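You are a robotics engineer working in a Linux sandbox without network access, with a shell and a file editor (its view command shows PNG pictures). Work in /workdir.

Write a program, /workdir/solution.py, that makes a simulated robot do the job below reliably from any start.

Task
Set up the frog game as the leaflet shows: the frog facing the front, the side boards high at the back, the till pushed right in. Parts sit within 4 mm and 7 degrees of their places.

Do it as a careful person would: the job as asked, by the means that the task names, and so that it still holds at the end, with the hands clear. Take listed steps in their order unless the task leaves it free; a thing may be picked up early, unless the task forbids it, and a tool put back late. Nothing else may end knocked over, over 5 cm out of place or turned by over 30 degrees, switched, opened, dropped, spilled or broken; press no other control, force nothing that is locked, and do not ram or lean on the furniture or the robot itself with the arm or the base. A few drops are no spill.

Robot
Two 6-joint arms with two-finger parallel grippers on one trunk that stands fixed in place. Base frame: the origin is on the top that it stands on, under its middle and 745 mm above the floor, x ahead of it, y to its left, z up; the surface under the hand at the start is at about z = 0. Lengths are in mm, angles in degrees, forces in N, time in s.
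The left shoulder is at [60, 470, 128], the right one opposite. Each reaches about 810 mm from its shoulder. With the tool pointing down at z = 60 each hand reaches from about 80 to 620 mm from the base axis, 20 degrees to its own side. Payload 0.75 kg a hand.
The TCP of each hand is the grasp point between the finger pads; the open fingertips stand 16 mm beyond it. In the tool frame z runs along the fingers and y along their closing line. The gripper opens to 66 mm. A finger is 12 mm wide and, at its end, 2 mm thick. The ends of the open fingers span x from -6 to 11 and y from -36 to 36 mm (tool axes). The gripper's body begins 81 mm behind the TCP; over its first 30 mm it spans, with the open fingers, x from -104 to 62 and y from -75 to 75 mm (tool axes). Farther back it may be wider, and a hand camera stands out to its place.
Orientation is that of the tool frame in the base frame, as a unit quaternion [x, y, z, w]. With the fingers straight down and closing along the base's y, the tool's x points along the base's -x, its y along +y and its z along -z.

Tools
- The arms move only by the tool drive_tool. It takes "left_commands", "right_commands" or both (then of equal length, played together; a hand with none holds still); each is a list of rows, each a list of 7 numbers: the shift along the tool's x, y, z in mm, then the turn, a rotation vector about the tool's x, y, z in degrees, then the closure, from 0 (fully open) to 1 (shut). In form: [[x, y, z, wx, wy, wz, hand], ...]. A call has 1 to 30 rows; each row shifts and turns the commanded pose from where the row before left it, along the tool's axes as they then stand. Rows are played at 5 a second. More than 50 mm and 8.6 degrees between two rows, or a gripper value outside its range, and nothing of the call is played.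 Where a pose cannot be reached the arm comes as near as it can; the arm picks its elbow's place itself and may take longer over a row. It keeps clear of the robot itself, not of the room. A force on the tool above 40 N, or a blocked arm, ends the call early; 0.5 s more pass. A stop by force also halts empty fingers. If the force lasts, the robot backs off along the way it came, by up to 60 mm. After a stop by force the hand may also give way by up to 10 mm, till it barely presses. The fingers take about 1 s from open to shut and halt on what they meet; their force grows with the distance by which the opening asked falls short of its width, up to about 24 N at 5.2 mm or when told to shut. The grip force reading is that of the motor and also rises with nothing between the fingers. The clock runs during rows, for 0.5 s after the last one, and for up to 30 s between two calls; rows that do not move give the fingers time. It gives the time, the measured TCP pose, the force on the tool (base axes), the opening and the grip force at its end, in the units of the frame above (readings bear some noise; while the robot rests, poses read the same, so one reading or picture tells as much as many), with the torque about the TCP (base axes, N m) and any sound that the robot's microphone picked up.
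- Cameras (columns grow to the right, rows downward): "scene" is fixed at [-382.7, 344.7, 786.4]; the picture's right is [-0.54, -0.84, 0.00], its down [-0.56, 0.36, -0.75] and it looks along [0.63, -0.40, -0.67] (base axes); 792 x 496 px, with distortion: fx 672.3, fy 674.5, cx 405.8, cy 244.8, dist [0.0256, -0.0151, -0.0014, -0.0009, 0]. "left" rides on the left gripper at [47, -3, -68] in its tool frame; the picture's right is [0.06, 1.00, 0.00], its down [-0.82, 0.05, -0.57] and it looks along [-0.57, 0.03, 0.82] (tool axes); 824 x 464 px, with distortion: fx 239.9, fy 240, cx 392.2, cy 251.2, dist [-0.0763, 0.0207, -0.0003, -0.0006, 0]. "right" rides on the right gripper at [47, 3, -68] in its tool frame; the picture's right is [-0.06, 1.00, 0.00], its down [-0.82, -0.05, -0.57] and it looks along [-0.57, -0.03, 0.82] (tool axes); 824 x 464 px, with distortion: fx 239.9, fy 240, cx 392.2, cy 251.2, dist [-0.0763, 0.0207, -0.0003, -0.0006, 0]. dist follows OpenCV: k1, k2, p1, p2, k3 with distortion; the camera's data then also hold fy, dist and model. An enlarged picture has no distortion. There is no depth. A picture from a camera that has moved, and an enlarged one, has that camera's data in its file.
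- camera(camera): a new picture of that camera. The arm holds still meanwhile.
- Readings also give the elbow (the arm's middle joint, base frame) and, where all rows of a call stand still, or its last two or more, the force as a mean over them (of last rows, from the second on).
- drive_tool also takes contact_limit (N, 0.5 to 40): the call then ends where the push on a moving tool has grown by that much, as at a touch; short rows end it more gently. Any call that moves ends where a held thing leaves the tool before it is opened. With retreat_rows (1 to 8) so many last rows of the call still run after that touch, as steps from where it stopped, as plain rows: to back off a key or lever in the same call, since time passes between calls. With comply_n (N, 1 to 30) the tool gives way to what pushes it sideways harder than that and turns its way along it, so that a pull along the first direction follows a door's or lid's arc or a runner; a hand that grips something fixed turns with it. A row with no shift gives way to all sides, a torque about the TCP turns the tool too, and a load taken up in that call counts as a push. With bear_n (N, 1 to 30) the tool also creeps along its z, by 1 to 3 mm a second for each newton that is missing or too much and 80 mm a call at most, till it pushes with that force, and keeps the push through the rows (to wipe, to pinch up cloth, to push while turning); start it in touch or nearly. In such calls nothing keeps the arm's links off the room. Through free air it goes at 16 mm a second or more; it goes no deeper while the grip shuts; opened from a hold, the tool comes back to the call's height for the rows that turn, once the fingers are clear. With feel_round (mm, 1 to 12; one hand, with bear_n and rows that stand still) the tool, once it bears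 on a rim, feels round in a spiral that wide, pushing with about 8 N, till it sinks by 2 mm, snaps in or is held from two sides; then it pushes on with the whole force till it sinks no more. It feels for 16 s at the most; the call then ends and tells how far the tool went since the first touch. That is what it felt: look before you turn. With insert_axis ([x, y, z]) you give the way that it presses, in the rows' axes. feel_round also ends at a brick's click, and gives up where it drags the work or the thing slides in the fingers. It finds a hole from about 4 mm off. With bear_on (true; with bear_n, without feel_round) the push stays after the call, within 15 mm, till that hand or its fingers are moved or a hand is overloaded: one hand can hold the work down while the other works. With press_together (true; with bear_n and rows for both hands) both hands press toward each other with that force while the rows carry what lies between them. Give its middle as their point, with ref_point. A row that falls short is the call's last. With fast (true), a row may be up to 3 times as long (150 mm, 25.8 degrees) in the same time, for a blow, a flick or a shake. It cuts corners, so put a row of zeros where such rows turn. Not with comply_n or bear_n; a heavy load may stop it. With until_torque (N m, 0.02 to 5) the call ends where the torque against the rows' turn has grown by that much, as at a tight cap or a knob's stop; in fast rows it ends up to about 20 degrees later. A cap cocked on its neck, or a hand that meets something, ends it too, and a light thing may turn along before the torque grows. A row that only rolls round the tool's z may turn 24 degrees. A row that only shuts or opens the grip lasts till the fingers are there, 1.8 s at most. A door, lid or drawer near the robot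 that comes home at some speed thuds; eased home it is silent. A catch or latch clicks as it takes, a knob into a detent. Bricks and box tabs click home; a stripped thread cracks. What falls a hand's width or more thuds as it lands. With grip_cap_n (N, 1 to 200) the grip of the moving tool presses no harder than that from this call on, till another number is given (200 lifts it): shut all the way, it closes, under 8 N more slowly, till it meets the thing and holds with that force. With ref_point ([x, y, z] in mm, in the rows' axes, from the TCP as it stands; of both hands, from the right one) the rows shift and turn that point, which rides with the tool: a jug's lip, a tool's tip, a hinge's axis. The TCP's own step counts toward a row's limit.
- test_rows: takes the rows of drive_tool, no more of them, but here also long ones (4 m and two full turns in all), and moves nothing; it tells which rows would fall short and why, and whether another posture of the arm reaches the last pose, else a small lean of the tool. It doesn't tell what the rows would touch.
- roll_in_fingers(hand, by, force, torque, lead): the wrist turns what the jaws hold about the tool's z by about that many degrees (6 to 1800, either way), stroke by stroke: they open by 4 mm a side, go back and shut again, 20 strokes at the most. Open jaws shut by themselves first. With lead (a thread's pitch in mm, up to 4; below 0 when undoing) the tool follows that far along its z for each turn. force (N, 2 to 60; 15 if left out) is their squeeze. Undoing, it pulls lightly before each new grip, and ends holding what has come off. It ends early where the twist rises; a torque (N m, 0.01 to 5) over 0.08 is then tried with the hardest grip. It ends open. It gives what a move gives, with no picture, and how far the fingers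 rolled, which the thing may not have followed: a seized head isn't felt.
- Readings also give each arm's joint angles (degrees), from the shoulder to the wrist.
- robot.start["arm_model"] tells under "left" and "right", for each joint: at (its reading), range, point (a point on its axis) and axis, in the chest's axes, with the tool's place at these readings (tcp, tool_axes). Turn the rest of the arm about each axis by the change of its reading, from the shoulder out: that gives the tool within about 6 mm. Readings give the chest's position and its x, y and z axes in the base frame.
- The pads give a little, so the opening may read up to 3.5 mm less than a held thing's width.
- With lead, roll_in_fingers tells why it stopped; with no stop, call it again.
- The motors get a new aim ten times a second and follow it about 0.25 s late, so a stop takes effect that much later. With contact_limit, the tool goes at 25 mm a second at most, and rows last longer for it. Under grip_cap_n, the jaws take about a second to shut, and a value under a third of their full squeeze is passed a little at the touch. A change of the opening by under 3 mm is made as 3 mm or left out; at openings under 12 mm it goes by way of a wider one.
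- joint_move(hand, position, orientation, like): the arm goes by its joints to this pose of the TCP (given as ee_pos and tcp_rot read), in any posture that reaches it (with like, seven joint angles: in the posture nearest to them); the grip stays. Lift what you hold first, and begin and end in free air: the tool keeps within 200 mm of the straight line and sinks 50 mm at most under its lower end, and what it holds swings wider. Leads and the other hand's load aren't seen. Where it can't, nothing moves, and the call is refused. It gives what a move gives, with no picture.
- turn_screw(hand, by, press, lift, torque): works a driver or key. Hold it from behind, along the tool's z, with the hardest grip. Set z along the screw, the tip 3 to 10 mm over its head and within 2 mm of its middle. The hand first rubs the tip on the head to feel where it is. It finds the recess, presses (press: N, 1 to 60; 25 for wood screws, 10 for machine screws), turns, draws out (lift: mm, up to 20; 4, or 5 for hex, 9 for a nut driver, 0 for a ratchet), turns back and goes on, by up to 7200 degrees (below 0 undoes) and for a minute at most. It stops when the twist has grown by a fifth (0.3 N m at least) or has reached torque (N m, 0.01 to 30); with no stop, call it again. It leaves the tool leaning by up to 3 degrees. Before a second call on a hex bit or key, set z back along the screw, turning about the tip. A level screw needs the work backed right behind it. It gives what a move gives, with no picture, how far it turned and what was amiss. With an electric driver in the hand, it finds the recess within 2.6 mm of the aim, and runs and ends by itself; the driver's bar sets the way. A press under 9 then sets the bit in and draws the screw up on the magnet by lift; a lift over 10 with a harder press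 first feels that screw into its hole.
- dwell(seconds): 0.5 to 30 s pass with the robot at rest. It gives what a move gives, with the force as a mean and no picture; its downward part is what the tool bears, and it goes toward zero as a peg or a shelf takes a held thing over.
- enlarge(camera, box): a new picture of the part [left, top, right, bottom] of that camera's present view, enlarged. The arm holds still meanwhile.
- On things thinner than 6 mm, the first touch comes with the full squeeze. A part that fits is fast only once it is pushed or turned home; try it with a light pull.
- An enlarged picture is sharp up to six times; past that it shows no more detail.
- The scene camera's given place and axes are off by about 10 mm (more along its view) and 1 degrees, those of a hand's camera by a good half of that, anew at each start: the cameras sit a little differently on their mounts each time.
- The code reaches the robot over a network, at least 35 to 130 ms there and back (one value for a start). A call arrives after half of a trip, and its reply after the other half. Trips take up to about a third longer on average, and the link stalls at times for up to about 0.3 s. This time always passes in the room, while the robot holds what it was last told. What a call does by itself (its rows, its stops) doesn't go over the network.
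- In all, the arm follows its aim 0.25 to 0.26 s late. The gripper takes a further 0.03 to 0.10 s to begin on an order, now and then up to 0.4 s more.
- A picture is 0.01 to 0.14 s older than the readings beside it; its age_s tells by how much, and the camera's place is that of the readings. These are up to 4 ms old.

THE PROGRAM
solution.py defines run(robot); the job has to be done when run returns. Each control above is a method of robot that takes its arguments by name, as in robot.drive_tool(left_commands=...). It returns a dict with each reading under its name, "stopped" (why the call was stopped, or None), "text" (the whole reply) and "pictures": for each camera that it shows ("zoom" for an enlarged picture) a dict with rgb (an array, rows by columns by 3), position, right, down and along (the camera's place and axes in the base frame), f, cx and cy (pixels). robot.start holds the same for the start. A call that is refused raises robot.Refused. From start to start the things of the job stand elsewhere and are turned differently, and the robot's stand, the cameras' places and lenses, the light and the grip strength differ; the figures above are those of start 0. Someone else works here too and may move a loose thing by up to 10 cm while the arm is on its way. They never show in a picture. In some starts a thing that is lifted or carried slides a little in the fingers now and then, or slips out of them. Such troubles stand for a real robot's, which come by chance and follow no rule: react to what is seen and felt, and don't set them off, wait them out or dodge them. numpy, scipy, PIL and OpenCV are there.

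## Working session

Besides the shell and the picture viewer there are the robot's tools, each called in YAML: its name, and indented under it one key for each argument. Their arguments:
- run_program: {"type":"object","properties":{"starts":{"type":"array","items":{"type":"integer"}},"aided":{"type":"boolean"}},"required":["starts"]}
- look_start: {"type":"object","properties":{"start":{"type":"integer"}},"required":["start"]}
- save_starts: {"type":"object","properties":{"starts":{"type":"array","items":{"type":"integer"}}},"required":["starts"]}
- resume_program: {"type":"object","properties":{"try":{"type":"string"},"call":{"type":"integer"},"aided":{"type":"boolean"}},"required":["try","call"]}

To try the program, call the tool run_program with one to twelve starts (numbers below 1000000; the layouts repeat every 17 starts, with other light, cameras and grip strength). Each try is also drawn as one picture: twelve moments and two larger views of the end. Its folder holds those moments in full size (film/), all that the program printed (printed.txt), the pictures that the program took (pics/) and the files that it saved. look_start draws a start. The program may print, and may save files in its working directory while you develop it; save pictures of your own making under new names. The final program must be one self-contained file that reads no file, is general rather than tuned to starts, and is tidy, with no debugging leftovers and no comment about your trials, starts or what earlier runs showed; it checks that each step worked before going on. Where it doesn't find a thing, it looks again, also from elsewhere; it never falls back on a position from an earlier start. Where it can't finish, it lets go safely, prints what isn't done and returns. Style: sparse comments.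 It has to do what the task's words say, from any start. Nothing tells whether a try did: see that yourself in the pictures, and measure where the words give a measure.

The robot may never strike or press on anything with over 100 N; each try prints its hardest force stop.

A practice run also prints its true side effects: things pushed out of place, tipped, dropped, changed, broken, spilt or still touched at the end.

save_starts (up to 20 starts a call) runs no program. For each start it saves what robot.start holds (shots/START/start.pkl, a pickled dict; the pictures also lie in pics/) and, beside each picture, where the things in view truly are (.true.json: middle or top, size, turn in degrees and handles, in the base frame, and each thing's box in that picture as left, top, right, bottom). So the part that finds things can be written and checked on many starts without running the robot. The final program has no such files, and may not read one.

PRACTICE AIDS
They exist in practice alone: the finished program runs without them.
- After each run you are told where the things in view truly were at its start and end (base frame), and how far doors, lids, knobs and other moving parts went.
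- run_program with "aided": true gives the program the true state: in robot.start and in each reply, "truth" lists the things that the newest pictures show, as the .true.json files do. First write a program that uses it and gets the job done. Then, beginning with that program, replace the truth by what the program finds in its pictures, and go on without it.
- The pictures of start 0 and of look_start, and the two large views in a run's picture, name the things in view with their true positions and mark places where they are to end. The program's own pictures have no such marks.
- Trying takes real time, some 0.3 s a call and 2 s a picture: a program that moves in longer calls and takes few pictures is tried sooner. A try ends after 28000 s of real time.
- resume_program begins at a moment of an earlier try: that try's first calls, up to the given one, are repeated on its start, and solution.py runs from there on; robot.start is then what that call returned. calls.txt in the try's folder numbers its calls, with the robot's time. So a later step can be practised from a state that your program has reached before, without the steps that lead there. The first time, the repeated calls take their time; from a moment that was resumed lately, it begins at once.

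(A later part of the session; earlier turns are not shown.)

```bash
cd /workdir; cat src/d_vision.py
```

```text
# ---------------------------------------------------------------- fitting models to pictures

class Frame:
    """A pose to be estimated. It is believed to within sigma, along and about its own axes."""

    def __init__(self, T, sigma=None):
        self.T, self.prior = T.copy(), T.copy()
        self.sigma = None if sigma is None else np.repeat(sigma, 6 // len(sigma)).astype(float)


def chained(frames):
    T = np.eye(4)
    for f in frames:
        T = T @ f.T
    return T


def camera_pose(picture):
    return from_axes(picture["position"], [picture[k] for k in ("right", "down", "along")])


class View:
    """A picture, the chain of frames that leads to its camera, and the things in it."""

    def __init__(self, picture, chain):
        self.rgb = cv2.GaussianBlur(picture["rgb"].astype(np.float32), (0, 0), 0.6)
        self.f = np.array([picture["f"], picture.get("fy", picture["f"])])
        self.c = np.array([picture["cx"], picture["cy"]])
        self.dist = np.array(picture.get("dist", np.zeros(5)), float)
        self.size = np.array(self.rgb.shape[1::-1])
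        self.chain, self.things = chain, []

    def add(self, model, chain, fitted=True):
        self.things.append((model, chain, fitted))
        return self

    def pixels(self, uv):
        return cv2.remap(self.rgb, uv.astype(np.float32), None, cv2.INTER_LINEAR, borderMode=cv2.BORDER_REPLICATE)

    def balance(self):
        """Balances the colours by the fingers (the first thing in view), then finely by the table."""
        model, chain, _ = self.things[0]

        def grey(solids):
            blend = lambda P: np.random.default_rng(0).dirichlet(np.full(len(P), 0.7), 300) @ P
            uv = self.project(apply(self.relative(chain), np.vstack([blend(s.points) for s in solids])))
            seen = self.pixels(uv[None, self.inside(uv)])[0] + 0.5
            seen = seen[seen.sum(1) > min(20, 0.5 * seen.sum(1).max())]
            return np.median(seen[seen.sum(1) < 2 * np.percentile(seen.sum(1), 30)], 0)

        ends, roots = grey(model.solids[::3]), grey(model.solids[1::3] + model.solids[2::3])
        self.rgb *= (30 * roots[1] / roots / max(ends[1], roots[1])).astype(np.float32)
        r, b, light = tints(self.rgb[:self.size[1] // 2:4, ::4].reshape(-1, 3))
        seen, table = np.c_[r, b][light > 4], np.array(TABLE_TINT)
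        for width in (0.06, 0.05, 0.04, 0.03, 0.03):
            weight = np.exp(-0.5 * (norm(seen - table) / width) ** 2)
            table = (weight @ seen + 20 * table) / (weight.sum() + 20)
        if weight.sum() > 0.06 * len(light) and norm(table - TABLE_TINT) < 0.13:
            dim = TABLE_LIGHT - weight @ light[light > 4] / weight.sum()
            self.rgb *= np.exp(1.08 * np.insert(TABLE_TINT - table, 1, 0) + dim).astype(np.float32)

    def relative(self, chain):
        return inv(chained(self.chain)) @ chained(chain)

    def project(self, P):
        xy = P[:, :2] / np.maximum(P[:, 2:], 1.0)
        x, y = xy.T
        k1, k2, p1, p2, k3 = self.dist
        r2 = x * x + y * y
        q = np.minimum(r2, 6.0)
        xy = xy * (1 + q * (k1 + q * (k2 + q * k3)))[:, None]
        xy += np.c_[2 * p1 * x * y + p2 * (q + 2 * x * x), p1 * (q + 2 * y * y) + 2 * p2 * x * y]
        return xy * self.f + self.c

    def rays(self, uv):
        uv = np.asarray(uv, float).reshape(-1, 2)
        P = np.c_[(uv - self.c) / self.f, np.ones(len(uv))]
        for _ in range(8 if self.dist.any() else 0):
            P[:, :2] += (uv - self.project(P)) / self.f
        return P

    def at_height(self, uv, z):
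        """Where the rays through these pixels pass the height z."""
        C = chained(self.chain)
        d = self.rays(uv) @ C[:3, :3].T
        return C[:3, 3] + d * ((z - C[2, 3]) / np.minimum(d[:, 2], -0.05))[:, None]

    def silhouettes(self, model, T):
        """The outline in the picture and the colour of each solid, the lowest first."""
        camera, out = inv(chained(self.chain)), []
        for solid in sorted(model.solids, key=lambda s: (s.points @ T[2, :3]).max()):
            P = apply(camera @ T, solid.points)
            if P[:, 2].max() > 10:
                uv = np.clip(self.project(P), -2000, 3000).astype(np.float32)
                out.append((cv2.convexHull(uv)[:, 0], solid.colour))
        return out

    def clear(self):
        """1 where none of the modelled things is in the picture, else 0."""
        mask = np.ones(self.rgb.shape[:2], np.float32)
        for model, chain, _ in self.things:
            for outline, _ in self.silhouettes(model, chained(chain)):
                paint(mask, outline, 0)
        return mask

    def inside(self, uv, margin=3):
        return ((uv > margin) & (uv < self.size - 1 - margin)).all(1)

    def cast(self, rays):
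        """Depth, colour and index of the nearest modelled thing along each ray."""
        depth = np.full(len(rays), np.inf)
        colour, index = np.full(len(rays), -1), np.full(len(rays), -1)
        for k, (model, chain, _) in enumerate(self.things):
            T = inv(self.relative(chain))
            t, c = model.cast(T[:3, 3], rays @ T[:3, :3].T)
            near = t < depth
            depth[near], colour[near], index[near] = t[near], c[near], k
        return depth, colour, index

    def outline(self, model, chain, most=400):
        """The model's visible edge points: place, outward normal in the picture, colour, crease."""
        T = self.relative(chain)
        E = model.edges
        sight = inv(T)[:3, 3] - E[:, :3]
        a, b = (E[:, 6:9] * sight).sum(1) > 0, (E[:, 9:12] * sight).sum(1) > 0
        crease = a & b & (E[:, 12] > 0)
        P = apply(T, E[:, :3])
        uv = self.project(P)
        k = np.flatnonzero(((a != b) | crease) & (P[:, 2] > 15) & self.inside(uv))
        cell = 2.0
        while True:
            k = k[np.unique((uv[k] // cell) @ [1, 4096], return_index=True)[1]]
            if len(k) <= 1.5 * most:
                break
            cell *= 1.5
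        E, P, uv, crease, colour = E[k], P[k], uv[k], crease[k], model.colours[k]
        along = self.project(P + 0.1 * E[:, 3:6] @ T[:3, :3].T) - uv
        normal = unit(along[:, ::-1] * [1, -1])
        out = self.project(P + 0.1 * (E[:, 6:9] + E[:, 9:12]) @ T[:3, :3].T) - uv
        normal *= np.where((out * normal).sum(1) < 0, -1, 1)[:, None]
        keep = norm(along) > 0.03 * self.f[0] / P[:, 2]
        keep &= self.cast(P / P[:, 2:])[0] > P[:, 2] - 0.5
        depth, beyond, _ = self.cast(self.rays(uv + 1.5 * normal))
        rim = model.rims[k]
        keep &= crease | rim | ((depth > P[:, 2] - 0.5) & (beyond != colour))
        return E[keep, :3], normal[keep], colour[keep], crease[keep]

    def match(self, model, chain, reach, most=400):
        """Looks along each edge point's normal for the edge in the picture."""
        P, normal, colour, crease = self.outline(model, chain, most)
        if len(P) == 0:
            return P, normal, np.zeros((0, 2)), np.zeros(0)
        uv = self.project(apply(self.relative(chain), P))
        offsets = np.arange(-np.ceil(reach) - 4, np.ceil(reach) + 5)
        at = uv[:, None] + offsets[:, None] * normal[:, None]
        strip = sum(self.pixels(at + s * normal[:, None, ::-1] * [1, -1]) for s in (-1, 0, 1)) / 3
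        inner, outer = strip[:, 1:-5], strip[:, 5:-1]
        slope = norm(strip[:, 4:-2] - strip[:, 2:-4])
        contrast = slope / (np.maximum(norm(inner), norm(outer)) + 20)
        own, other = likeness(inner, colour), likeness(outer, colour)
        agrees = np.where(crease[:, None], np.minimum(own, other), own * (1 - 0.8 * other))
        offsets = offsets[3:-3]
        quality = np.minimum(contrast / 0.1, 1) * agrees
        peak = (slope[:, 1:-1] >= slope[:, :-2]) & (slope[:, 1:-1] > slope[:, 2:])
        score = quality[:, 1:-1] * peak * np.exp(-0.7 * (offsets[1:-1] / reach) ** 2)
        i, j = np.arange(len(P)), score.argmax(1) + 1
        lo, mid, hi = slope[i, j - 1], slope[i, j], slope[i, j + 1]
        found = offsets[j] + np.clip(0.5 * (hi - lo) / np.maximum(2 * mid - lo - hi, 1e-6), -0.5, 0.5)
        weight = quality[i, j] * (score[i, j - 1] > 0.08)
        return P, normal, uv + found[:, None] * normal, weight


def fit(views, reaches=(12, 6, 3, 2), most=400):
    """Moves all free frames till the models' edges lie on those in the pictures.

    Returns, by model, the share of its visible edge points that were met, and their number.
    """
    frames = []
    for v in views:
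        for f in v.chain + [f for _, chain, fitted in v.things if fitted for f in chain]:
            if f.sigma is not None and f not in frames:
                frames.append(f)
    slot = {f: slice(6 * k, 6 * k + 6) for k, f in enumerate(frames)}
    for reach in reaches:
        matches = [(v, model, chain, *v.match(model, chain, reach, most))
                   for v in views for model, chain, fitted in v.things if fitted]
        for width in (0.6 * reach, 0.4 * reach, 0.25 * reach, 0.25 * reach):
            H, g = np.zeros((6 * len(frames),) * 2), np.zeros(6 * len(frames))
            met = {}
            for v, model, chain, P, normal, target, weight in matches:
                Q = apply(v.relative(chain), P)
                uv = v.project(Q)
                miss = ((target - uv) * normal).sum(1)
                met.setdefault(model, []).extend((np.abs(miss) < 1.2) & (weight > 0.15))
                grad = np.stack([((v.project(Q + d) - uv) * normal).sum(1) for d in np.eye(3) * 0.01], 1) * 100
                J = np.zeros((len(P), len(g)))
                for sign, links in ((1, chain), (-1, v.chain)):
                    for k, f in enumerate(links):
                        if f in slot:
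                            T = inv(v.relative(links[:k + 1]))
                            d = grad @ T[:3, :3].T
                            J[:, slot[f]] += sign * np.c_[d, np.radians(np.cross(apply(T, Q), d))]
                w = weight / (1 + (miss / (width + 0.3)) ** 2) ** 2 / (1 + 0.5 * width) ** 2
                H += J.T @ (J * w[:, None])
                g += J.T @ (miss * w)
            for f in frames:
                H[slot[f], slot[f]] += np.diag(f.sigma ** -2)
                g[slot[f]] += to_vec(inv(f.T) @ f.prior) / f.sigma ** 2
            step = np.linalg.solve(H, g) if frames else g
            for f in frames:
                f.T = f.T @ to_pose(step[slot[f]])
    for f in frames:
        f.spread = np.sqrt(np.diag(np.linalg.inv(H))[slot[f]])
    return {model: (np.mean(m) if m else 0.0, len(m)) for model, m in met.items()}


def paint(canvas, outline, value):
    cv2.fillConvexPoly(canvas, np.round(outline * 16).astype(np.int32), value, shift=4)


def search(view, model, rests=(np.eye(4),), yaws=range(0, 360, 15), allowed=lambda p: True, seeds=6):
    """Poses on the table at which the model's silhouette covers its colours, the best first."""
    clear = view.clear()
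    maps = {c: likeness(view.rgb, c).astype(np.float32) * clear for c in set(model.solid_colours)}
    middle = (model.points.min(0) + model.points.max(0)) / 2
    height = apply(rests[0], middle)[2]
    scale = view.f[0] / (chained(view.chain)[2, 3] - height)
    size = scale * norm(np.ptp(model.points, axis=0))
    main = model.solid_colours[0]
    heat = cv2.blur(cv2.GaussianBlur(maps[main], (0, 0), size / 8), (3, 3)) - 1.2 * cv2.blur(maps[main], (int(1.3 * size),) * 2)
    peaks = np.argwhere((heat == cv2.dilate(heat, np.ones((int(size / 3) + 1,) * 2))) & (heat > 0.04))
    peaks = sorted(peaks, key=lambda p: -heat[tuple(p)])
    places = [p for p in view.at_height(np.array(peaks)[:, ::-1], height) if allowed(p)] if peaks else []
    shrink = min(1.0, 60 / size)
    maps = {c: cv2.resize(m, None, fx=shrink, fy=shrink, interpolation=cv2.INTER_AREA) for c, m in maps.items()}
    clear = cv2.resize(clear, None, fx=shrink, fy=shrink, interpolation=cv2.INTER_AREA)
    play = int(size * shrink / 4) + 2

    def slide(T):
        pieces = [((outline + 0.5) * shrink - 0.5, c) for outline, c in view.silhouettes(model, T)]
        if not pieces:
            return -1, T
        corners = np.vstack([outline for outline, _ in pieces])
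        corner, span = np.floor(corners.min(0)) - 4, np.ceil(np.ptp(corners, axis=0)).astype(int) + 9
        if span.max() > 400:
            return -1, T
        labels = np.full(span[::-1], 255, np.uint8)
        for outline, c in pieces:
            paint(labels, outline - corner, int(c))
        ring = (cv2.erode(labels, np.ones((7, 7))) < 255) & (labels == 255)
        crop = lambda m: cv2.warpAffine(m, np.c_[np.eye(2), play - corner], tuple(span + 2 * play))
        overlap = lambda m, mask: cv2.matchTemplate(crop(m), mask.astype(np.float32), cv2.TM_CCORR)
        score = sum(2 * overlap(m, labels == c) for c, m in maps.items())
        score -= overlap(clear, labels < 255) + overlap(maps[main], ring)
        best = np.array(np.unravel_index(score.argmax(), score.shape))[::-1] - play
        centre = view.project(apply(inv(chained(view.chain)) @ T, [middle]))
        a, b = view.at_height(np.r_[centre, centre + best / shrink], apply(T, middle)[2])
        return score.max() / (labels < 255).sum(), shift(*(b - a)) @ T

    found = []
    for x, y, _ in places[:seeds]:
        poses = [flat(0, 0, yaw) @ rest for rest in rests for yaw in yaws]
        tries = [slide(shift(*np.subtract((x, y), apply(T, middle)[:2])) @ T) for T in poses]
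        found += [slide(T) for _, T in sorted(tries, key=lambda t: -t[0])[:6]]
    return sorted(found, key=lambda t: -t[0])


def find_leaflet(view):
    """The leaflet's pose, from the white margin along its foot and its near side; None if it isn't seen."""
    clear = view.clear()
    paper = (2 * likeness(view.rgb, STEEL) - 1) * clear
    face = lambda y, s: np.stack(np.broadcast_arrays(0.39 * s, y, 0.92 * s), 1)
    along, up = np.linspace(-400, -10, 40), np.linspace(10, 150, 20)
    inner = np.vstack([face(along, 5), face(-5, up)])
    outer = np.vstack([face(along, 0) - (8, 0, 0), face(10, up)])
    places = np.mgrid[250:620:5, -420:-60:6, 0:1].reshape(3, -1).T
    camera, best = inv(chained(view.chain)), (12, None)
    for yaw in range(-21, 22, 3):
        def seen(P):
            uv = view.project(apply(camera, (places[:, None] + apply(flat(0, 0, yaw), P)).reshape(-1, 3)))
            return cv2.remap(paper, uv.astype(np.float32).reshape(len(places), -1, 2), None, cv2.INTER_LINEAR)

        score = np.minimum(seen(inner), -seen(outer)).sum(1)
        if score.max() > best[0]:
            best = score.max(), flat(*places[score.argmax(), :2], yaw)
    log("leaflet", best[0])
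    return best[1]
```

```bash
cd /workdir; cat src/e_arm.py src/f_calibrate.py src/g_parts.py
```

```text
# ---------------------------------------------------------------- the arms

JOINTS = [0, 1, 3, 4, 5, 6]
OPEN, WRIST = 66.0, (0, 0, -200)


class Trouble(Exception):
    """A step has not worked."""


class Arm:
    """One arm. Its poses are the true ones: the read joint angles plus calibrated offsets."""

    def __init__(self, robot, hand):
        start, model = robot.start, robot.start["arm_model"][hand]
        self.robot, self.hand, self.side = robot, hand, 1 if hand == "left" else -1
        chest = from_axes(start["chest position"], start["chest axes"])
        self.links, last = [], np.eye(4)
        for j in JOINTS:
            axis = Rotation.align_vectors([model["axis"][j]], [[0, 0, 1]])[0].as_matrix()
            joint = chest @ pose(model["point"][j], axis)
            self.links.append(inv(last) @ joint @ flat(0, 0, -model["at"][j]))
            last = joint
        self.links = np.array(self.links + [inv(last) @ chest @ from_axes(model["tcp"], model["tool_axes"])])
        self.shoulder, self.outward = apply(chest, model["point"][1]), turn(x=180 * (self.links[4, 2, 3] < 0))
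        self.home, self.limits = np.array(model["at"])[JOINTS], np.array(model["range"])[JOINTS]
        self.misreadings = [Frame(np.eye(4), [1e-3] * 5 + [2.5]) for _ in JOINTS]
        self.offsets, self.bias, self.lead = np.zeros(6), np.zeros(6), np.zeros(6)
        self.opening, self.command, self.berth = OPEN, None, down(230, 340 * self.side, 240)
        self.held, self.grasp, self.hold = None, None, None
        self.read(start)
        self.aim = self.q
        self.mount = Frame(inv(self.T) @ camera_pose(start["pictures"][hand]), (5, 0.6))

    def frames(self, q):
        turns = np.tile(np.eye(4), (7, 1, 1))
        c, s = np.cos(np.radians(q)), np.sin(np.radians(q))
        turns[:6, 0, 0], turns[:6, 0, 1], turns[:6, 1, 0], turns[:6, 1, 1] = c, -s, s, c
        F = self.links @ turns
        for k in range(1, 7):
            F[k] = F[k - 1] @ F[k]
        return F

    def fk(self, q):
        return self.frames(q)[-1]

    def ik(self, T):
        """Sets joint after joint: three bring the wrist to its place and three turn the tool."""
        q, wrist = self.home.copy(), apply(T, WRIST) - self.shoulder
        for joint in (0, 2, 1, 3, 4, 5) * 2:
            F = self.frames(q)
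            have, want = apply(F[6], WRIST) - self.shoulder, wrist
            if joint == 2:
                upper, fore = norm(F[2, :3, 3] - self.shoulder), norm(F[2, :3, 3] - self.shoulder - have)
                bend = lambda v: np.arccos(np.clip((v @ v - upper ** 2 - fore ** 2) / (2 * upper * fore), -1, 1))
                q[2] += np.degrees(bend(want) - bend(have))
                continue
            if joint == 3:
                have, want = F[4, :3, 2], np.cross(F[4, :3, 3] - F[3, :3, 3], T[:3, 2])
            elif joint > 3:
                have, want = (G[:3, 2 if joint == 4 else 0] for G in (F[6], T))
            (a, b, _), (c, d, _) = have @ F[joint, :3, :3], want @ F[joint, :3, :3]
            q[joint] = wrap(q[joint] + np.degrees(np.arctan2(a * d - b * c, a * c + b * d)))
        return q

    def stretch(self, T):
        return norm(apply(T, WRIST) - self.shoulder)

    def spans(self, T):
        """Whether the arm is neither stretched nor cramped with the tool at T."""
        return self.stretch(T) < 598 and norm((apply(T, [WRIST, (0, 0, 0)]) - self.shoulder)[:, :2]).min() > 120

    def solve(self, T):
        """The joint angles for a pose, or None where the arm doesn't reach it with ease."""
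        if self.spans(T):
            q = self.ik(T)
            if q[4] > 15 and (np.abs(q - self.offsets - self.limits.mean(1)) < np.ptp(self.limits, axis=1) / 2 - 4).all():
                return q

    def strain(self, poses):
        """A cost that grows as any of the poses comes near the arm's limits; inf beyond them."""
        angles = [self.solve(T) for T in poses]
        if any(q is None for q in angles):
            return np.inf
        roll = max(abs(q[5]) for q in angles)
        return 0.01 * roll + max(roll - 160, 0) + 0.7 * max(max(map(self.stretch, poses)) - 572, 0)

    def bearing(self, p):
        d = p[:2] - self.shoulder[:2]
        return np.degrees(np.arctan2(d[1], d[0]))

    def gaze(self, target, distance, yaw, lean=0.0):
        """The pose that has the target in the clear part of the picture. At yaw 0 it looks out along the arm."""
        bearing = self.bearing(target)
        T = down(0, 0, 0, bearing + self.side * yaw, lean)
        T = shift(*(target - apply(T, np.array([47, 0, -68]) + distance * np.array([-0.24, 0, 0.97])))) @ T
        for _ in range(12):
            if self.spans(T):
                break
            T = shift(*apply(flat(0, 0, bearing), (-15, 0, 0))) @ T
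        return T

    def read(self, reply):
        value = lambda name: reply[f"{self.hand}_{name}"]
        tool = pose(value("ee_pos"), Rotation.from_quat(value("tcp_rot")).as_matrix())
        self.q = self.ik(tool) + self.offsets
        self.T, self.width, self.force = self.fk(self.q), value("width"), np.array(value("contact_force"))

    def adopt_calibration(self):
        change = np.array([to_vec(f.T)[5] for f in self.misreadings]) - self.offsets
        self.offsets, self.aim, self.q = self.offsets + change, self.aim + change, self.q + change
        self.T = self.fk(self.q)

    def chain(self):
        """The frames that lead to the tool, with each joint's offset free."""
        frames = []
        for link, angle, misreading in zip(self.links, self.q - self.offsets, self.misreadings):
            frames += [Frame(link @ flat(0, 0, angle)), misreading]
        return frames + [Frame(self.links[-1])]

    def order(self, q):
        """The pose to command for these joint angles, allowing for the joints' sag and friction."""
        F = self.frames(q)
        load = np.array([0.7, 0.95, 0.45]) @ np.cross(F[1, :3, 2], F[[2, 4, 6], :3, 3] - F[1, :3, 3])[:, 2]
        sag = np.array([0, -0.00142 * load, 0.4, 0, 0, 0])
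        friction = np.array([0.13, 0.2 + 0.0007 * abs(load), 0.38, 0.11, 0.16, 0.19])
        return self.fk(q - self.offsets - sag + self.bias + self.lead * friction)

    def anchor(self):
        """Rows are steps from the commanded pose, so that pose has to be set outright first."""
        self.aim, self.lead, self.bias = self.q, np.zeros(6), np.zeros(6)
        self.command = self.order(self.aim)
        try:
            self.read(self.robot.joint_move(hand=self.hand, position=self.command[:3, 3].tolist(),
                                            orientation=Rotation.from_matrix(self.command[:3, :3]).as_quat().tolist()))
        except self.robot.Refused:
            self.command = self.fk(self.q - self.offsets)

    def play(self, path):
        """Runs through joint angles, a row each."""
        rows = []
        for q in path:
            self.lead, self.aim = np.clip(self.lead + 10 * (q - self.aim), -1, 1), q
            step = inv(self.command) @ self.order(q)
            size = to_vec(step)
            for left in range(int(max(norm(size[:3]) / 45, norm(size[3:]) / 8)) + 1, 0, -1):
                row = to_vec(step) / left
                step, self.command = inv(to_pose(row)) @ step, self.command @ to_pose(row)
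                rows.append(row.tolist() + [float(1 - self.opening / OPEN)])
        for k in range(0, len(rows), 30):
            reply = self.robot.drive_tool(**{self.hand + "_commands": rows[k:k + 30]})
            self.read(reply)
            if reply["stopped"] or "out of reach" in reply["text"]:
                self.anchor()
                raise Trouble(f"the {self.hand} arm was stopped: {reply['stopped'] or 'out of reach'}")
        if self.held and not self.holds():
            raise Trouble(f"the {self.held.name} has slipped out of the fingers")

    def holds(self):
        return max(self.grasp.width - 6, 0.8) < self.width < self.grasp.width + 3

    def reach(self, goal):
        q = self.solve(goal)
        if q is None:
            raise Trouble(f"the {self.hand} arm does not reach")
        return q

    def line(self, goal, step, start=None):
        """Joint angles along a straight line of the TCP, starting and ending gently."""
        a, b = self.aim if start is None else start, self.reach(goal)
        p, d = self.fk(a)[:3, 3], goal[:3, 3] - self.fk(a)[:3, 3]
        n = int(1.5 * max(norm(d), 5 * np.abs(b - a).max()) / step) + 1
        shares = 0.5 - 0.5 * np.cos(np.pi * np.arange(1, n + 1) / n)
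        return [self.ik(pose(p + s * d, self.fk(a + s * (b - a))[:3, :3])) for s in shares] + [b]

    def sweep(self, a, b, step):
        """Joint angles straight from a to b, starting and ending gently."""
        n = int(1.5 * max(norm(self.fk(a)[:3, 3] - self.fk(b)[:3, 3]), 5 * np.abs(b - a).max()) / step) + 1
        return [a + s * (b - a) for s in 0.5 - 0.5 * np.cos(np.pi * np.arange(1, n + 1) / n)]

    def go(self, goal, step=35):
        self.play(self.line(goal, step))

    def approach(self, goal, points=((0, 0, 0),), tolerance=1.7):
        """Comes down to the goal, again and again, learning the joints' sag, till points of the tool are in place."""
        # Every joint moves on the way down, so friction always holds it back by the same amount.
        above = self.reach(shift(z=20) @ goal) + [0.6, 0, 0, 0.6, 0, 0.6]
        for attempt in range(4):
            if attempt:
                self.bias = self.bias + 0.7 * (self.aim - self.q)
            self.play(self.line(self.fk(above), 20) + self.line(goal, 6, above))
            miss = apply(self.T, points) - apply(goal, points)
            log("  approach", miss.ravel())
            if norm(miss[:, :2]).max() < tolerance and np.abs(miss[:, 2]).max() < 2:
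                break

    def grip(self, opening):
        self.opening = opening
        self.play([self.aim] * 7)

    def body(self, opening=None):
        """Points on the hand, and on what it holds, in the tool's frame."""
        half = (max(self.width, self.opening) if opening is None else opening) / 2
        points = [HAND] + [(FINGER + (0, half, 0)) * (1, s, 1) for s in (-1, 1)]
        return np.vstack(points + ([apply(self.hold, self.held.model.skin)] if self.held else []))

    def points(self, q, body):
        """The body's points and the forearm's, in the base frame."""
        F = self.frames(q)
        return np.vstack([apply(F[6], body), apply(F[3] @ self.outward, SLEEVE)])

    def things(self, q=None):
        """The hand, the forearm and the load as models with their poses."""
        F = self.frames(self.q if q is None else q)
        things = [(BODY, F[6]), (finger_model(round(self.width)), F[6]), (FOREARM, F[3] @ self.outward)]
        return things + ([(self.held.model, F[6] @ self.hold)] if self.held else [])

    def look(self):
        self.read(self.robot.dwell(seconds=0.5))
        picture = self.robot.camera(camera=self.hand)["pictures"][self.hand]
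        view = View(picture, [Frame(self.T, (0.7, 0.15)), Frame(self.mount.T)])
        view.add(finger_model(self.width), view.chain[:1], fitted=False)
        view.balance()
        return view


# ---------------------------------------------------------------- calibration

ON_TABLE = (30, 30, 0.4, 0.15, 0.15, 20)


def best_fit(views, frame, starts, reaches, most=150):
    """Fits from each start of one frame and keeps the best. Returns the share of edge points met."""
    frames = {f for v in views for f in v.chain + [f for _, chain, _ in v.things for f in chain]}
    before, results = {f: f.T for f in frames}, []
    for T in starts:
        for f in frames:
            f.T = before[f]
        frame.T = frame.prior = T
        met = fit(views, reaches, most).values()
        results.append((sum(share * n for share, n in met) / (sum(n for _, n in met) + 10), {f: f.T for f in frames}))
    share, poses = max(results, key=lambda r: r[0])
    for f in frames:
        f.T = poses[f]
    frame.prior = frame.T
    return share


def calibrate_mount(arm):
    """Finds where the camera really sits, from the fingers in its picture."""
    view = View(arm.robot.start["pictures"][arm.hand], [arm.mount]).add(finger_model(arm.width), [])
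    starts = [shift(*d) @ arm.mount.T for d in np.vstack([np.zeros(3), 8 * np.eye(3), -8 * np.eye(3)])]
    if best_fit([view], arm.mount, starts, (30, 20, 12, 8, 5, 3, 2)) < 0.6:
        raise Trouble(f"the {arm.hand} camera does not show its fingers")


def find_cabinet(arm):
    for target in ((210, 0), (280, 40 * arm.side), (180, 120 * arm.side), (330, 150 * arm.side)):
        arm.go(arm.gaze(np.r_[target, TOP], 300, 120, 10))
        view = arm.look()
        guesses = [T for _, T in search(view, CABINET, seeds=1)]
        cabinet = Frame(np.eye(4), (30, 4))
        view.add(CABINET, [cabinet])
        if guesses and best_fit([view], cabinet, guesses + [T @ turn(z=180) for T in guesses], (25, 15, 10, 6, 3, 2)) > 0.55:
            return cabinet.T
    raise Trouble("the cabinet was not found")


def calibrate(arms):
    """Finds the joints' offsets from many views of the cabinet. Returns the cabinet's pose."""
    cabinet, views = None, []
    for arm in arms:
        calibrate_mount(arm)
        arm.anchor()
        arm.go(arm.berth)
    for arm in arms:
        if cabinet is None:
            T = find_cabinet(arm)
            cabinet = Frame(flat(*T[:2, 3], yaw_of(T)), (1e3, 1e3, 0.3, 0.05, 0.05, 1e3))
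        own = []
        for distance, yaw, lean, opening in ((280, 120, 10, 66), (190, 70, 10, 20), (200, 0, -10, 66),
                                            (260, -30, -35, 10), (200, -80, 0, 66), (190, 150, -10, 40)):
            goal = arm.gaze(apply(cabinet.T, (0, 0, TOP)), distance, yaw, lean)
            if arm.solve(goal) is None:
                continue
            arm.opening = opening
            arm.go(goal)
            arm.grip(opening)
            view = arm.look()
            slack = Frame(np.eye(4), (30, 4))
            tool = arm.chain() + [slack]
            view.chain = [Frame(arm.T), slack, Frame(arm.mount.T)]
            view.things = [(view.things[0][0], view.chain[:2], False), (CABINET, [Frame(cabinet.T)], True)]
            starts = [shift(*d) for d in ((0, 0, 0), (20, 0, 0), (-20, 0, 0), (0, 20, 0), (0, -20, 0))]
            share = best_fit([view], slack, starts, (25, 15, 10, 6, 3, 2))
            if share > 0.55:
                slack.prior, slack.sigma = np.eye(4), np.repeat((0.3, 0.08), 3)
                view.chain = tool + [arm.mount]
                view.things = [(view.things[0][0], tool, True), (CABINET, [cabinet], True)]
                own.append(view)
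                fit(views + own, (3, 2), 200)
                for a in arms:
                    a.adopt_calibration()
        if len(own) < 3:
            raise Trouble(f"the {arm.hand} camera could not be calibrated")
        views += own
        arm.go(arm.berth)
    fit(views, (3, 2, 2))
    for arm in arms:
        arm.adopt_calibration()
        log(arm.hand, arm.offsets)
    log("slack", np.array([to_vec(v.chain[-2].T) for v in views]).std(0))
    return cabinet.T


# ---------------------------------------------------------------- the parts, their grasps and their ways in

LEANS = (0, 10, -10, 20, -20, 30, -30, 40, -40)


class Grasp:
    """A tool pose in a part's frame, the width that the jaws meet there, and how little it is liked."""

    def __init__(self, T, width, opening, cost):
        self.T, self.width, self.opening, self.cost = T, width, opening, cost


def grasps(model, point, depth, yaws, width, opening, cost=0.0, leans=LEANS):
    """Grasps from above with the pads on the point and the fingertips depth beyond it."""
    poses = [(down(*point, yaw, lean) @ shift(-3, 0, depth - 16 - 0.07 * abs(lean)), lean) for yaw in yaws for lean in leans]
    return [Grasp(T, width, opening, cost + 0.3 * abs(lean)) for T, lean in poses
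            if BODY.distance(apply(inv(T), model.skin)) > 6]


class Part:
    """seat: its place on the cabinet. way: the poses by which it gets there, from the seat.

    keys: its points that have to meet the cabinet. rest: how it stands before the job.
    """

    def __init__(self, name, model, hand, seat, way, keys, grasps, rest=np.eye(4), twofold=True):
        self.name, self.model, self.hand, self.way, self.grasps, self.rest = name, model, hand, way, grasps, rest
        self.seats = [seat, seat @ turn(z=180)][:1 + twofold]
        self.seat, self.keys = seat, np.array(keys, float)
        self.yaws = range(0, 180 if twofold else 360, 15)
        self.T, self.seated, self.passing = None, False, None


def board(name, model, hand, seat, slot, grasps):
    """One end goes in first and is brought up to the end of its slot; then the other end fits."""
    end = model.bounds[1, 0]
    tilted = lambda x, z: shift(end + x, 0, z) @ turn(y=np.degrees(6 / end)) @ shift(-end)
    way = [tilted(-3, 38), tilted(-3, 25), tilted(2.5, 25), shift(1, 0, 22), shift(z=-2)]
    return Part(name, model, hand, seat, way, [(-end, 0, 0), (end, 0, 0)], grasps, shift(0, slot, 9), model is BACK)


def game_parts():
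    """The parts in the leaflet's order."""
    ends = lambda x: [(-x, 0, 0), (x, 0, 0)]
    lowered = lambda *heights: [shift(z=z) for z in heights]
    along, across = (90, -90), (0, 180)
    frog = Part("frog", FROG, "right", shift(0, 35, TOP), lowered(17, 4.5, -2), ends(20),
                grasps(FROG, (0, 0, 7), 4, along, 54, 66), twofold=False)
    wheel = Part("paddle wheel", WHEEL, "right", shift(0, -60, TOP + 24), lowered(27, 15, 6, -2), ends(21),
                 grasps(WHEEL, (0, 0, 0), 9, along, 58, 66) + grasps(WHEEL, (0, 0, 0), 12, across, 29, 48, 15),
                 shift(z=14.5))
    bridges = [Part(f"{side} bridge", BRIDGE, "right", shift(x, -60, TOP), lowered(17, 4.5, -2), ends(29),
                    grasps(BRIDGE, (0, 0, 37), 19, across, 18, 40)) for side, x in (("left", -85), ("right", 85))]
    back = board("back board", BACK, "left", shift(0, 100.2, TOP), -42,
                 [g for x, z in ((0, 101), (30, 98), (-30, 98), (55, 94), (-55, 94))
                  for g in grasps(BACK, (x, 0, z), 14, across, 6, 26, 0.25 * abs(x))])
    right = board("right side board", SIDE, "right", flat(131.1, 0, 90, TOP), 0,
                  grasps(SIDE, (-36, 0, 40), 13, [180], 6, 26, leans=(30, 35, 40)))
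    right.passing = grasps(SIDE, (64, 0, 61), 14, [0], 6, 26, leans=(15, 20))
    left = board("left side board", SIDE, "left", flat(-131.1, 0, 90, TOP), 42, grasps(SIDE, (8, 0, 49), 14, across, 6, 26))
    till = Part("till", TILL, "right", shift(0, -110, 7), [shift(0, y, z) for y, z in ((-93, 4.5), (-72, 4.5), (-31, 2))],
                [(-48, 84, 0), (48, 84, 0)],
                grasps(TILL, (20, -2, 30), 12, across, 12, 26) + grasps(TILL, (46, 18, 27), 12, along, 4, 20, 5),
                twofold=False)
    return [frog, wheel, *bridges, back, right, left, till]
```

```bash
cd /workdir; cat src/h_table.py
```

```text
# ---------------------------------------------------------------- what is where, and getting about

def room(things, P):
    return min(model.distance(apply(inv(T), P), 60) for model, T in things)


def crowding(things, P, wanted=15):
    """A cost that grows as the points come near things."""
    gaps = np.array([room([thing], P) for thing in things])
    return (2 * np.maximum(wanted - gaps, 0) + 30 * np.maximum(2 - gaps, 0)).sum()


def level(T):
    return flat(*T[:2, 3], yaw_of(T))


class Table:
    """Keeps track of the things on the table, and moves the arms among them."""

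    def __init__(self, robot):
        self.right, self.left = Arm(robot, "right"), Arm(robot, "left")
        self.cabinet = self.leaflet = self.rack = None
        self.parts = game_parts()
        self.boards, self.till = self.parts[4:7], self.parts[7]

    def other(self, arm):
        return self.left if arm is self.right else self.right

    def lying(self, but=None):
        return [p for p in self.parts if p.T is not None and p not in (but, self.left.held, self.right.held)]

    def things(self, but=None):
        """Models and poses of all that stands on the table."""
        fixed = [(CABINET, self.cabinet), (MAST, np.eye(4)), (LEAFLET, self.leaflet), (RACK, self.rack)]
        return [t for t in fixed if t[1] is not None] + [(p.model, p.T) for p in self.lying(but)]

    def obstacles(self, but=None):
        return self.things(but) + [(ARM_FOOT, shift(*a.shoulder[:2])) for a in (self.left, self.right)]

    def move_cabinet(self, T):
        for part in self.parts:
            if part.seated:
                part.T = T @ inv(self.cabinet) @ part.T
        self.cabinet = T

    def route(self, arm, goal, margins=(25, 25, 18, 14, 10, 10)):
        """The shortest free way to these joint angles by scattered stops, or None. Each round adds stops."""
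        body, things = arm.body(), self.obstacles() + self.other(arm).things() + [(TABLE, np.eye(4))]
        clearance = lambda q: room(things, arm.points(q, body))
        place = lambda q: np.r_[arm.fk(q)[:3, 3], 2 * q]
        ends = [(place(q), clearance(q)) for q in (arm.aim, goal)]
        free = lambda q: clearance(q) > min([margin] + [c - 2 + 0.3 * max(norm(place(q) - p) - 50, 0) for p, c in ends])
        random, stops, edges = np.random.default_rng(0), [arm.aim, goal], {}
        new = [shift(z=z) @ arm.fk(q) for q in stops for z in (40, 80, 130, 190)]
        for margin in margins if ends[1][1] > 2 else ():
            for q in random.dirichlet((0.7, 0.7, 0.3), 50) @ [arm.aim, goal, arm.reach(arm.berth)]:
                new.append(shift(*random.uniform((-90, -90, 0), (90, 90, 170))) @ arm.fk(q))
            for q in [arm.aim, goal] * 15:
                new.append(shift(*random.uniform((-70, -70, 0), (70, 70, 120))) @ arm.fk(q) @ turn(*random.normal(0, 12, 3)))
            stops, new = stops + [q for q in map(arm.solve, new) if q is not None and free(q)], []
            P = np.array([place(q) for q in stops])
            cost = (norm(P - P[:, None]) + 40) * (1 + bool(arm.held) * (P[:, 2] + P[:, 2:3]) / 400)
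            for (i, j), ok in edges.items():
                cost[i, j] *= 1 if ok else np.inf
            for _ in range(250):
                before, way = dijkstra(cost, indices=1, return_predecessors=True)[1], [0]
                while before[way[-1]] >= 0:
                    way.append(before[way[-1]])
                if way[-1] != 1:
                    break
                for i, j in set(zip(way, way[1:])) - set(edges):
                    between = np.linspace(stops[i], stops[j], int(norm(P[i] - P[j]) / 25) + 3)[1:-1]
                    edges[i, j] = edges[j, i] = all(map(free, random.permutation(between)))
                    if not edges[i, j]:
                        cost[i, j] = cost[j, i] = np.inf
                        break
                else:
                    log("  route", arm.hand, margin, [arm.fk(stops[k])[:3, 3].round() for k in way[1:]])
                    return [q for i, j in zip(way, way[1:]) for q in arm.sweep(stops[i], stops[j], 35)]

    def travel(self, arm, goal):
        path = self.route(arm, arm.reach(goal))
        if not path:
            raise Trouble(f"the {arm.hand} arm has no free way")
        arm.play(path)

    def park(self, arm):
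        if norm(arm.T[:3, 3] - arm.berth[:3, 3]) > 30:
            self.travel(arm, arm.berth)

    def watch(self, arm, model, T, axis, things, target):
        """Brings the camera to where it sees the model at T well, as nearly along the axis as may be."""
        P = apply(T, model.skin[::len(model.skin) // 150 + 1])
        arm.opening, options = 40, []
        body = arm.body()
        for distance in 0.4 * np.ptp(model.bounds[:, 0]) + np.array([175, 235]):
            for yaw in range(-160, 161, 20):
                for lean in (-50, -35, -15, 25, 50):
                    goal = arm.gaze(target, distance, yaw, lean)
                    q = arm.solve(goal)
                    clearance = -1 if q is None else room(things, arm.points(q, body))
                    if clearance < 22:
                        continue
                    camera = goal @ arm.mount.T
                    eye, (x, y, z) = camera[:3, 3], apply(inv(camera), P).T
                    seen = (np.abs(x) < 1.3 * z) & (y > -0.9 * z) & (y < -0.12 * z)
                    for other, at in things:
                        if other not in (model, ARM_FOOT):
                            seen &= other.cast(apply(inv(at), eye), (P - eye) @ at[:3, :3])[0] > 0.98
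                    worth = 100 * seen.mean() * (0.4 + abs(unit(target - eye) @ axis)) * 220 / norm(target - eye)
                    options.append((0.6 * max(45 - clearance, 0) + 0.05 * abs(yaw) - worth, yaw, lean, goal))
        for cost, yaw, lean, goal in sorted(options, key=lambda o: o[0])[:4]:
            log("  watch", arm.hand, cost, yaw, lean)
            path = self.route(arm, arm.solve(goal))
            if path:
                return arm.play(path)
        raise Trouble(f"the {arm.hand} camera cannot get a view")

    # ------------------------------------------------------------ looking

    def look(self, arm, but=None):
        """A picture in which the known things hide what lies behind them."""
        view = arm.look()
        for model, T in self.things(but) + self.other(arm).things():
            if model is not RACK:
                view.add(model, [Frame(T)], fitted=False)
        return view

    def spot(self, view, model, rests, yaws, near=None):
        """The pose at which the picture shows this model on the table, or None."""
        def allowed(p):
            return -50 < p[0] < 600 and abs(p[1]) < 600 and (near is None or norm(p[:2] - near[:2]) < 160)

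        found = []
        for cover, T in search(view, model, rests, yaws, allowed):
            if cover > 0.08 and sum(norm(T[:2, 3] - other[:2, 3]) < 25 for _, _, other in found) < 3:
                frame = Frame(T, ON_TABLE)
                view.add(model, [frame])
                met = best_fit([view], frame, [T], (12, 8, 4, 3, 2), 200)
                view.things.pop()
                found.append((cover + 2 * met, met, frame.T))
        found.sort(key=lambda f: -f[0])
        log("  spot", [(round(float(s), 2), T[:2, 3].round()) for s, _, T in found[:4]])
        return found[0][2] if found and found[0][0] > 1.55 else None

    def survey(self, wanted):
        """Looks over the table on the right till the wanted parts are found."""
        arm = self.right
        arm.opening = 40
        for target, yaw in (((330, -280), 140), ((310, -340), 30), ((170, -290), 40), ((390, -240), 60), ((260, -440), -80)):
            missing = [p for p in wanted if p.T is None]
            if not missing:
                return
            self.travel(arm, arm.gaze(np.r_[target, 0], 300, yaw, 10))
            view = self.look(arm)
            if self.leaflet is None:
                self.leaflet = find_leaflet(view)
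                if self.leaflet is not None:
                    view.add(LEAFLET, [Frame(self.leaflet)], fitted=False)
            for part in missing:
                log(" ", part.name)
                part.T = self.spot(view, part.model, [part.rest], part.yaws)
                if part.T is not None:
                    view.add(part.model, [Frame(part.T)], fitted=False)
            show(view, "survey")

    def find_rack(self):
        """Finds the boards that still stand in their rack."""
        arm, boards = self.left, [p for p in self.boards if not p.seated]
        model = Model([Solid(apply(p.rest, p.model.points), p.model.solid_colours[0]) for p in boards[::-1]])
        self.rack, arm.opening = None, 40
        for part in boards:
            part.T = None
        for target, yaw in (((290, 240), -50), ((290, 260), 130), ((400, 280), -40), ((180, 250), -20), ((300, 380), 90)):
            self.travel(arm, arm.gaze(np.r_[target, 40], 320, yaw, 0))
            view = self.look(arm)
            self.rack = self.spot(view, model, [np.eye(4)], range(0, 360, 10))
            if self.rack is not None:
                show(view.add(model, [Frame(self.rack)]), "rack")
                for part in boards:
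                    part.T = self.rack @ part.rest
                return

    def find(self, part):
        if part in self.boards:
            self.find_rack()
        else:
            self.survey([part])
        if part.T is None:
            raise Trouble(f"the {part.name} was not found")

    def refit(self, arm, part):
        """Measures a lying part anew from where the arm stands."""
        view = self.look(arm, but=part)
        frame = Frame(part.T, ON_TABLE)
        view.add(part.model, [frame])
        met = best_fit([view], frame, [part.T], (14, 8, 4, 3, 2), 300)
        log("refit", part.name, met, to_vec(inv(part.T) @ frame.T))
        show(view, "refit")
        part.T = arm.T @ inv(view.chain[0].T) @ frame.T
        if met < 0.45:
            part.T = None
            raise Trouble(f"the {part.name} is not where it was")

    def sight(self, arms, part=None, loose=1):
        """Measures the cabinet, and a part on it or in the first arm's hand, as that arm's readings have them."""
        arm, views = arms[0], [a.look() for a in arms]
        tool, cabinet = views[0].chain[0], Frame(level(self.cabinet), (2 * loose, 2 * loose, 0.3, 0.05, 0.05, 0.7 * loose))
        for view, a in zip(views, arms):
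            for p in self.lying(but=part):
                view.add(p.model, [cabinet, Frame(inv(self.cabinet) @ p.T)] if p.seated else [Frame(p.T)], False)
            view.add(MAST, [], False)
            if a is not arm:
                view.add(finger_model(arm.width), [tool]).add(BODY, [tool], False)
        if arm.held:
            pads = shift(3, 0, 8)
            slip = Frame(np.eye(4), (4, 0.3, 4, 0.7, 6, 0.7))
            chain = [tool, Frame(pads), slip, Frame(inv(pads) @ arm.hold)]
        elif part:
            slip = Frame(np.eye(4), (3, 3))
            chain = [cabinet, Frame(inv(self.cabinet) @ part.T), slip]
        for view in views:
            view.add(CABINET, [cabinet])
            if part:
                view.add(part.model, chain)
        reaches = (16, 10, 6, 3, 2, 2)
        met = fit(views, reaches, 300)
        if met[CABINET][0] < 0.6:
            starts = [level(self.cabinet) @ flat(x, y, yaw) for x, y, yaw in [(0, 0, 0), *(12, 12, 5) * np.r_[np.eye(3), -np.eye(3)]]]
            best_fit(views, cabinet, starts, reaches)
            met = fit(views, reaches[2:], 300)
        if part and arm.held and met[part.model][0] < 0.55:
            starts = [shift(x, 0, z) @ turn(y=a) for x, z, a in [(0, 0, 0), *(8, 8, 14) * np.r_[np.eye(3), -np.eye(3)]]]
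            best_fit(views, slip, starts, reaches)
            met = fit(views, reaches[2:], 300)
        seen = arm.T @ inv(tool.T)
        log("sight", [(round(float(s), 2), n) for s, n in met.values()], "cab", to_vec(inv(self.cabinet) @ seen @ cabinet.T)[[0, 1, 2, 5]],
            "slip", to_vec(slip.T) if part else "")
        for view in views:
            show(view, "sight")
        if met[CABINET][0] < 0.45 and met[CABINET][1] > 40:
            raise Trouble("the cabinet is not where it was")
        self.move_cabinet(seen @ cabinet.T)
        if part:
            if met[part.model][0] < 0.4:
                raise Trouble(f"the {part.name} is not where it should be")
            part.T = seen @ chained(chain)
            if arm.held:
                arm.hold = inv(arm.T) @ part.T
```

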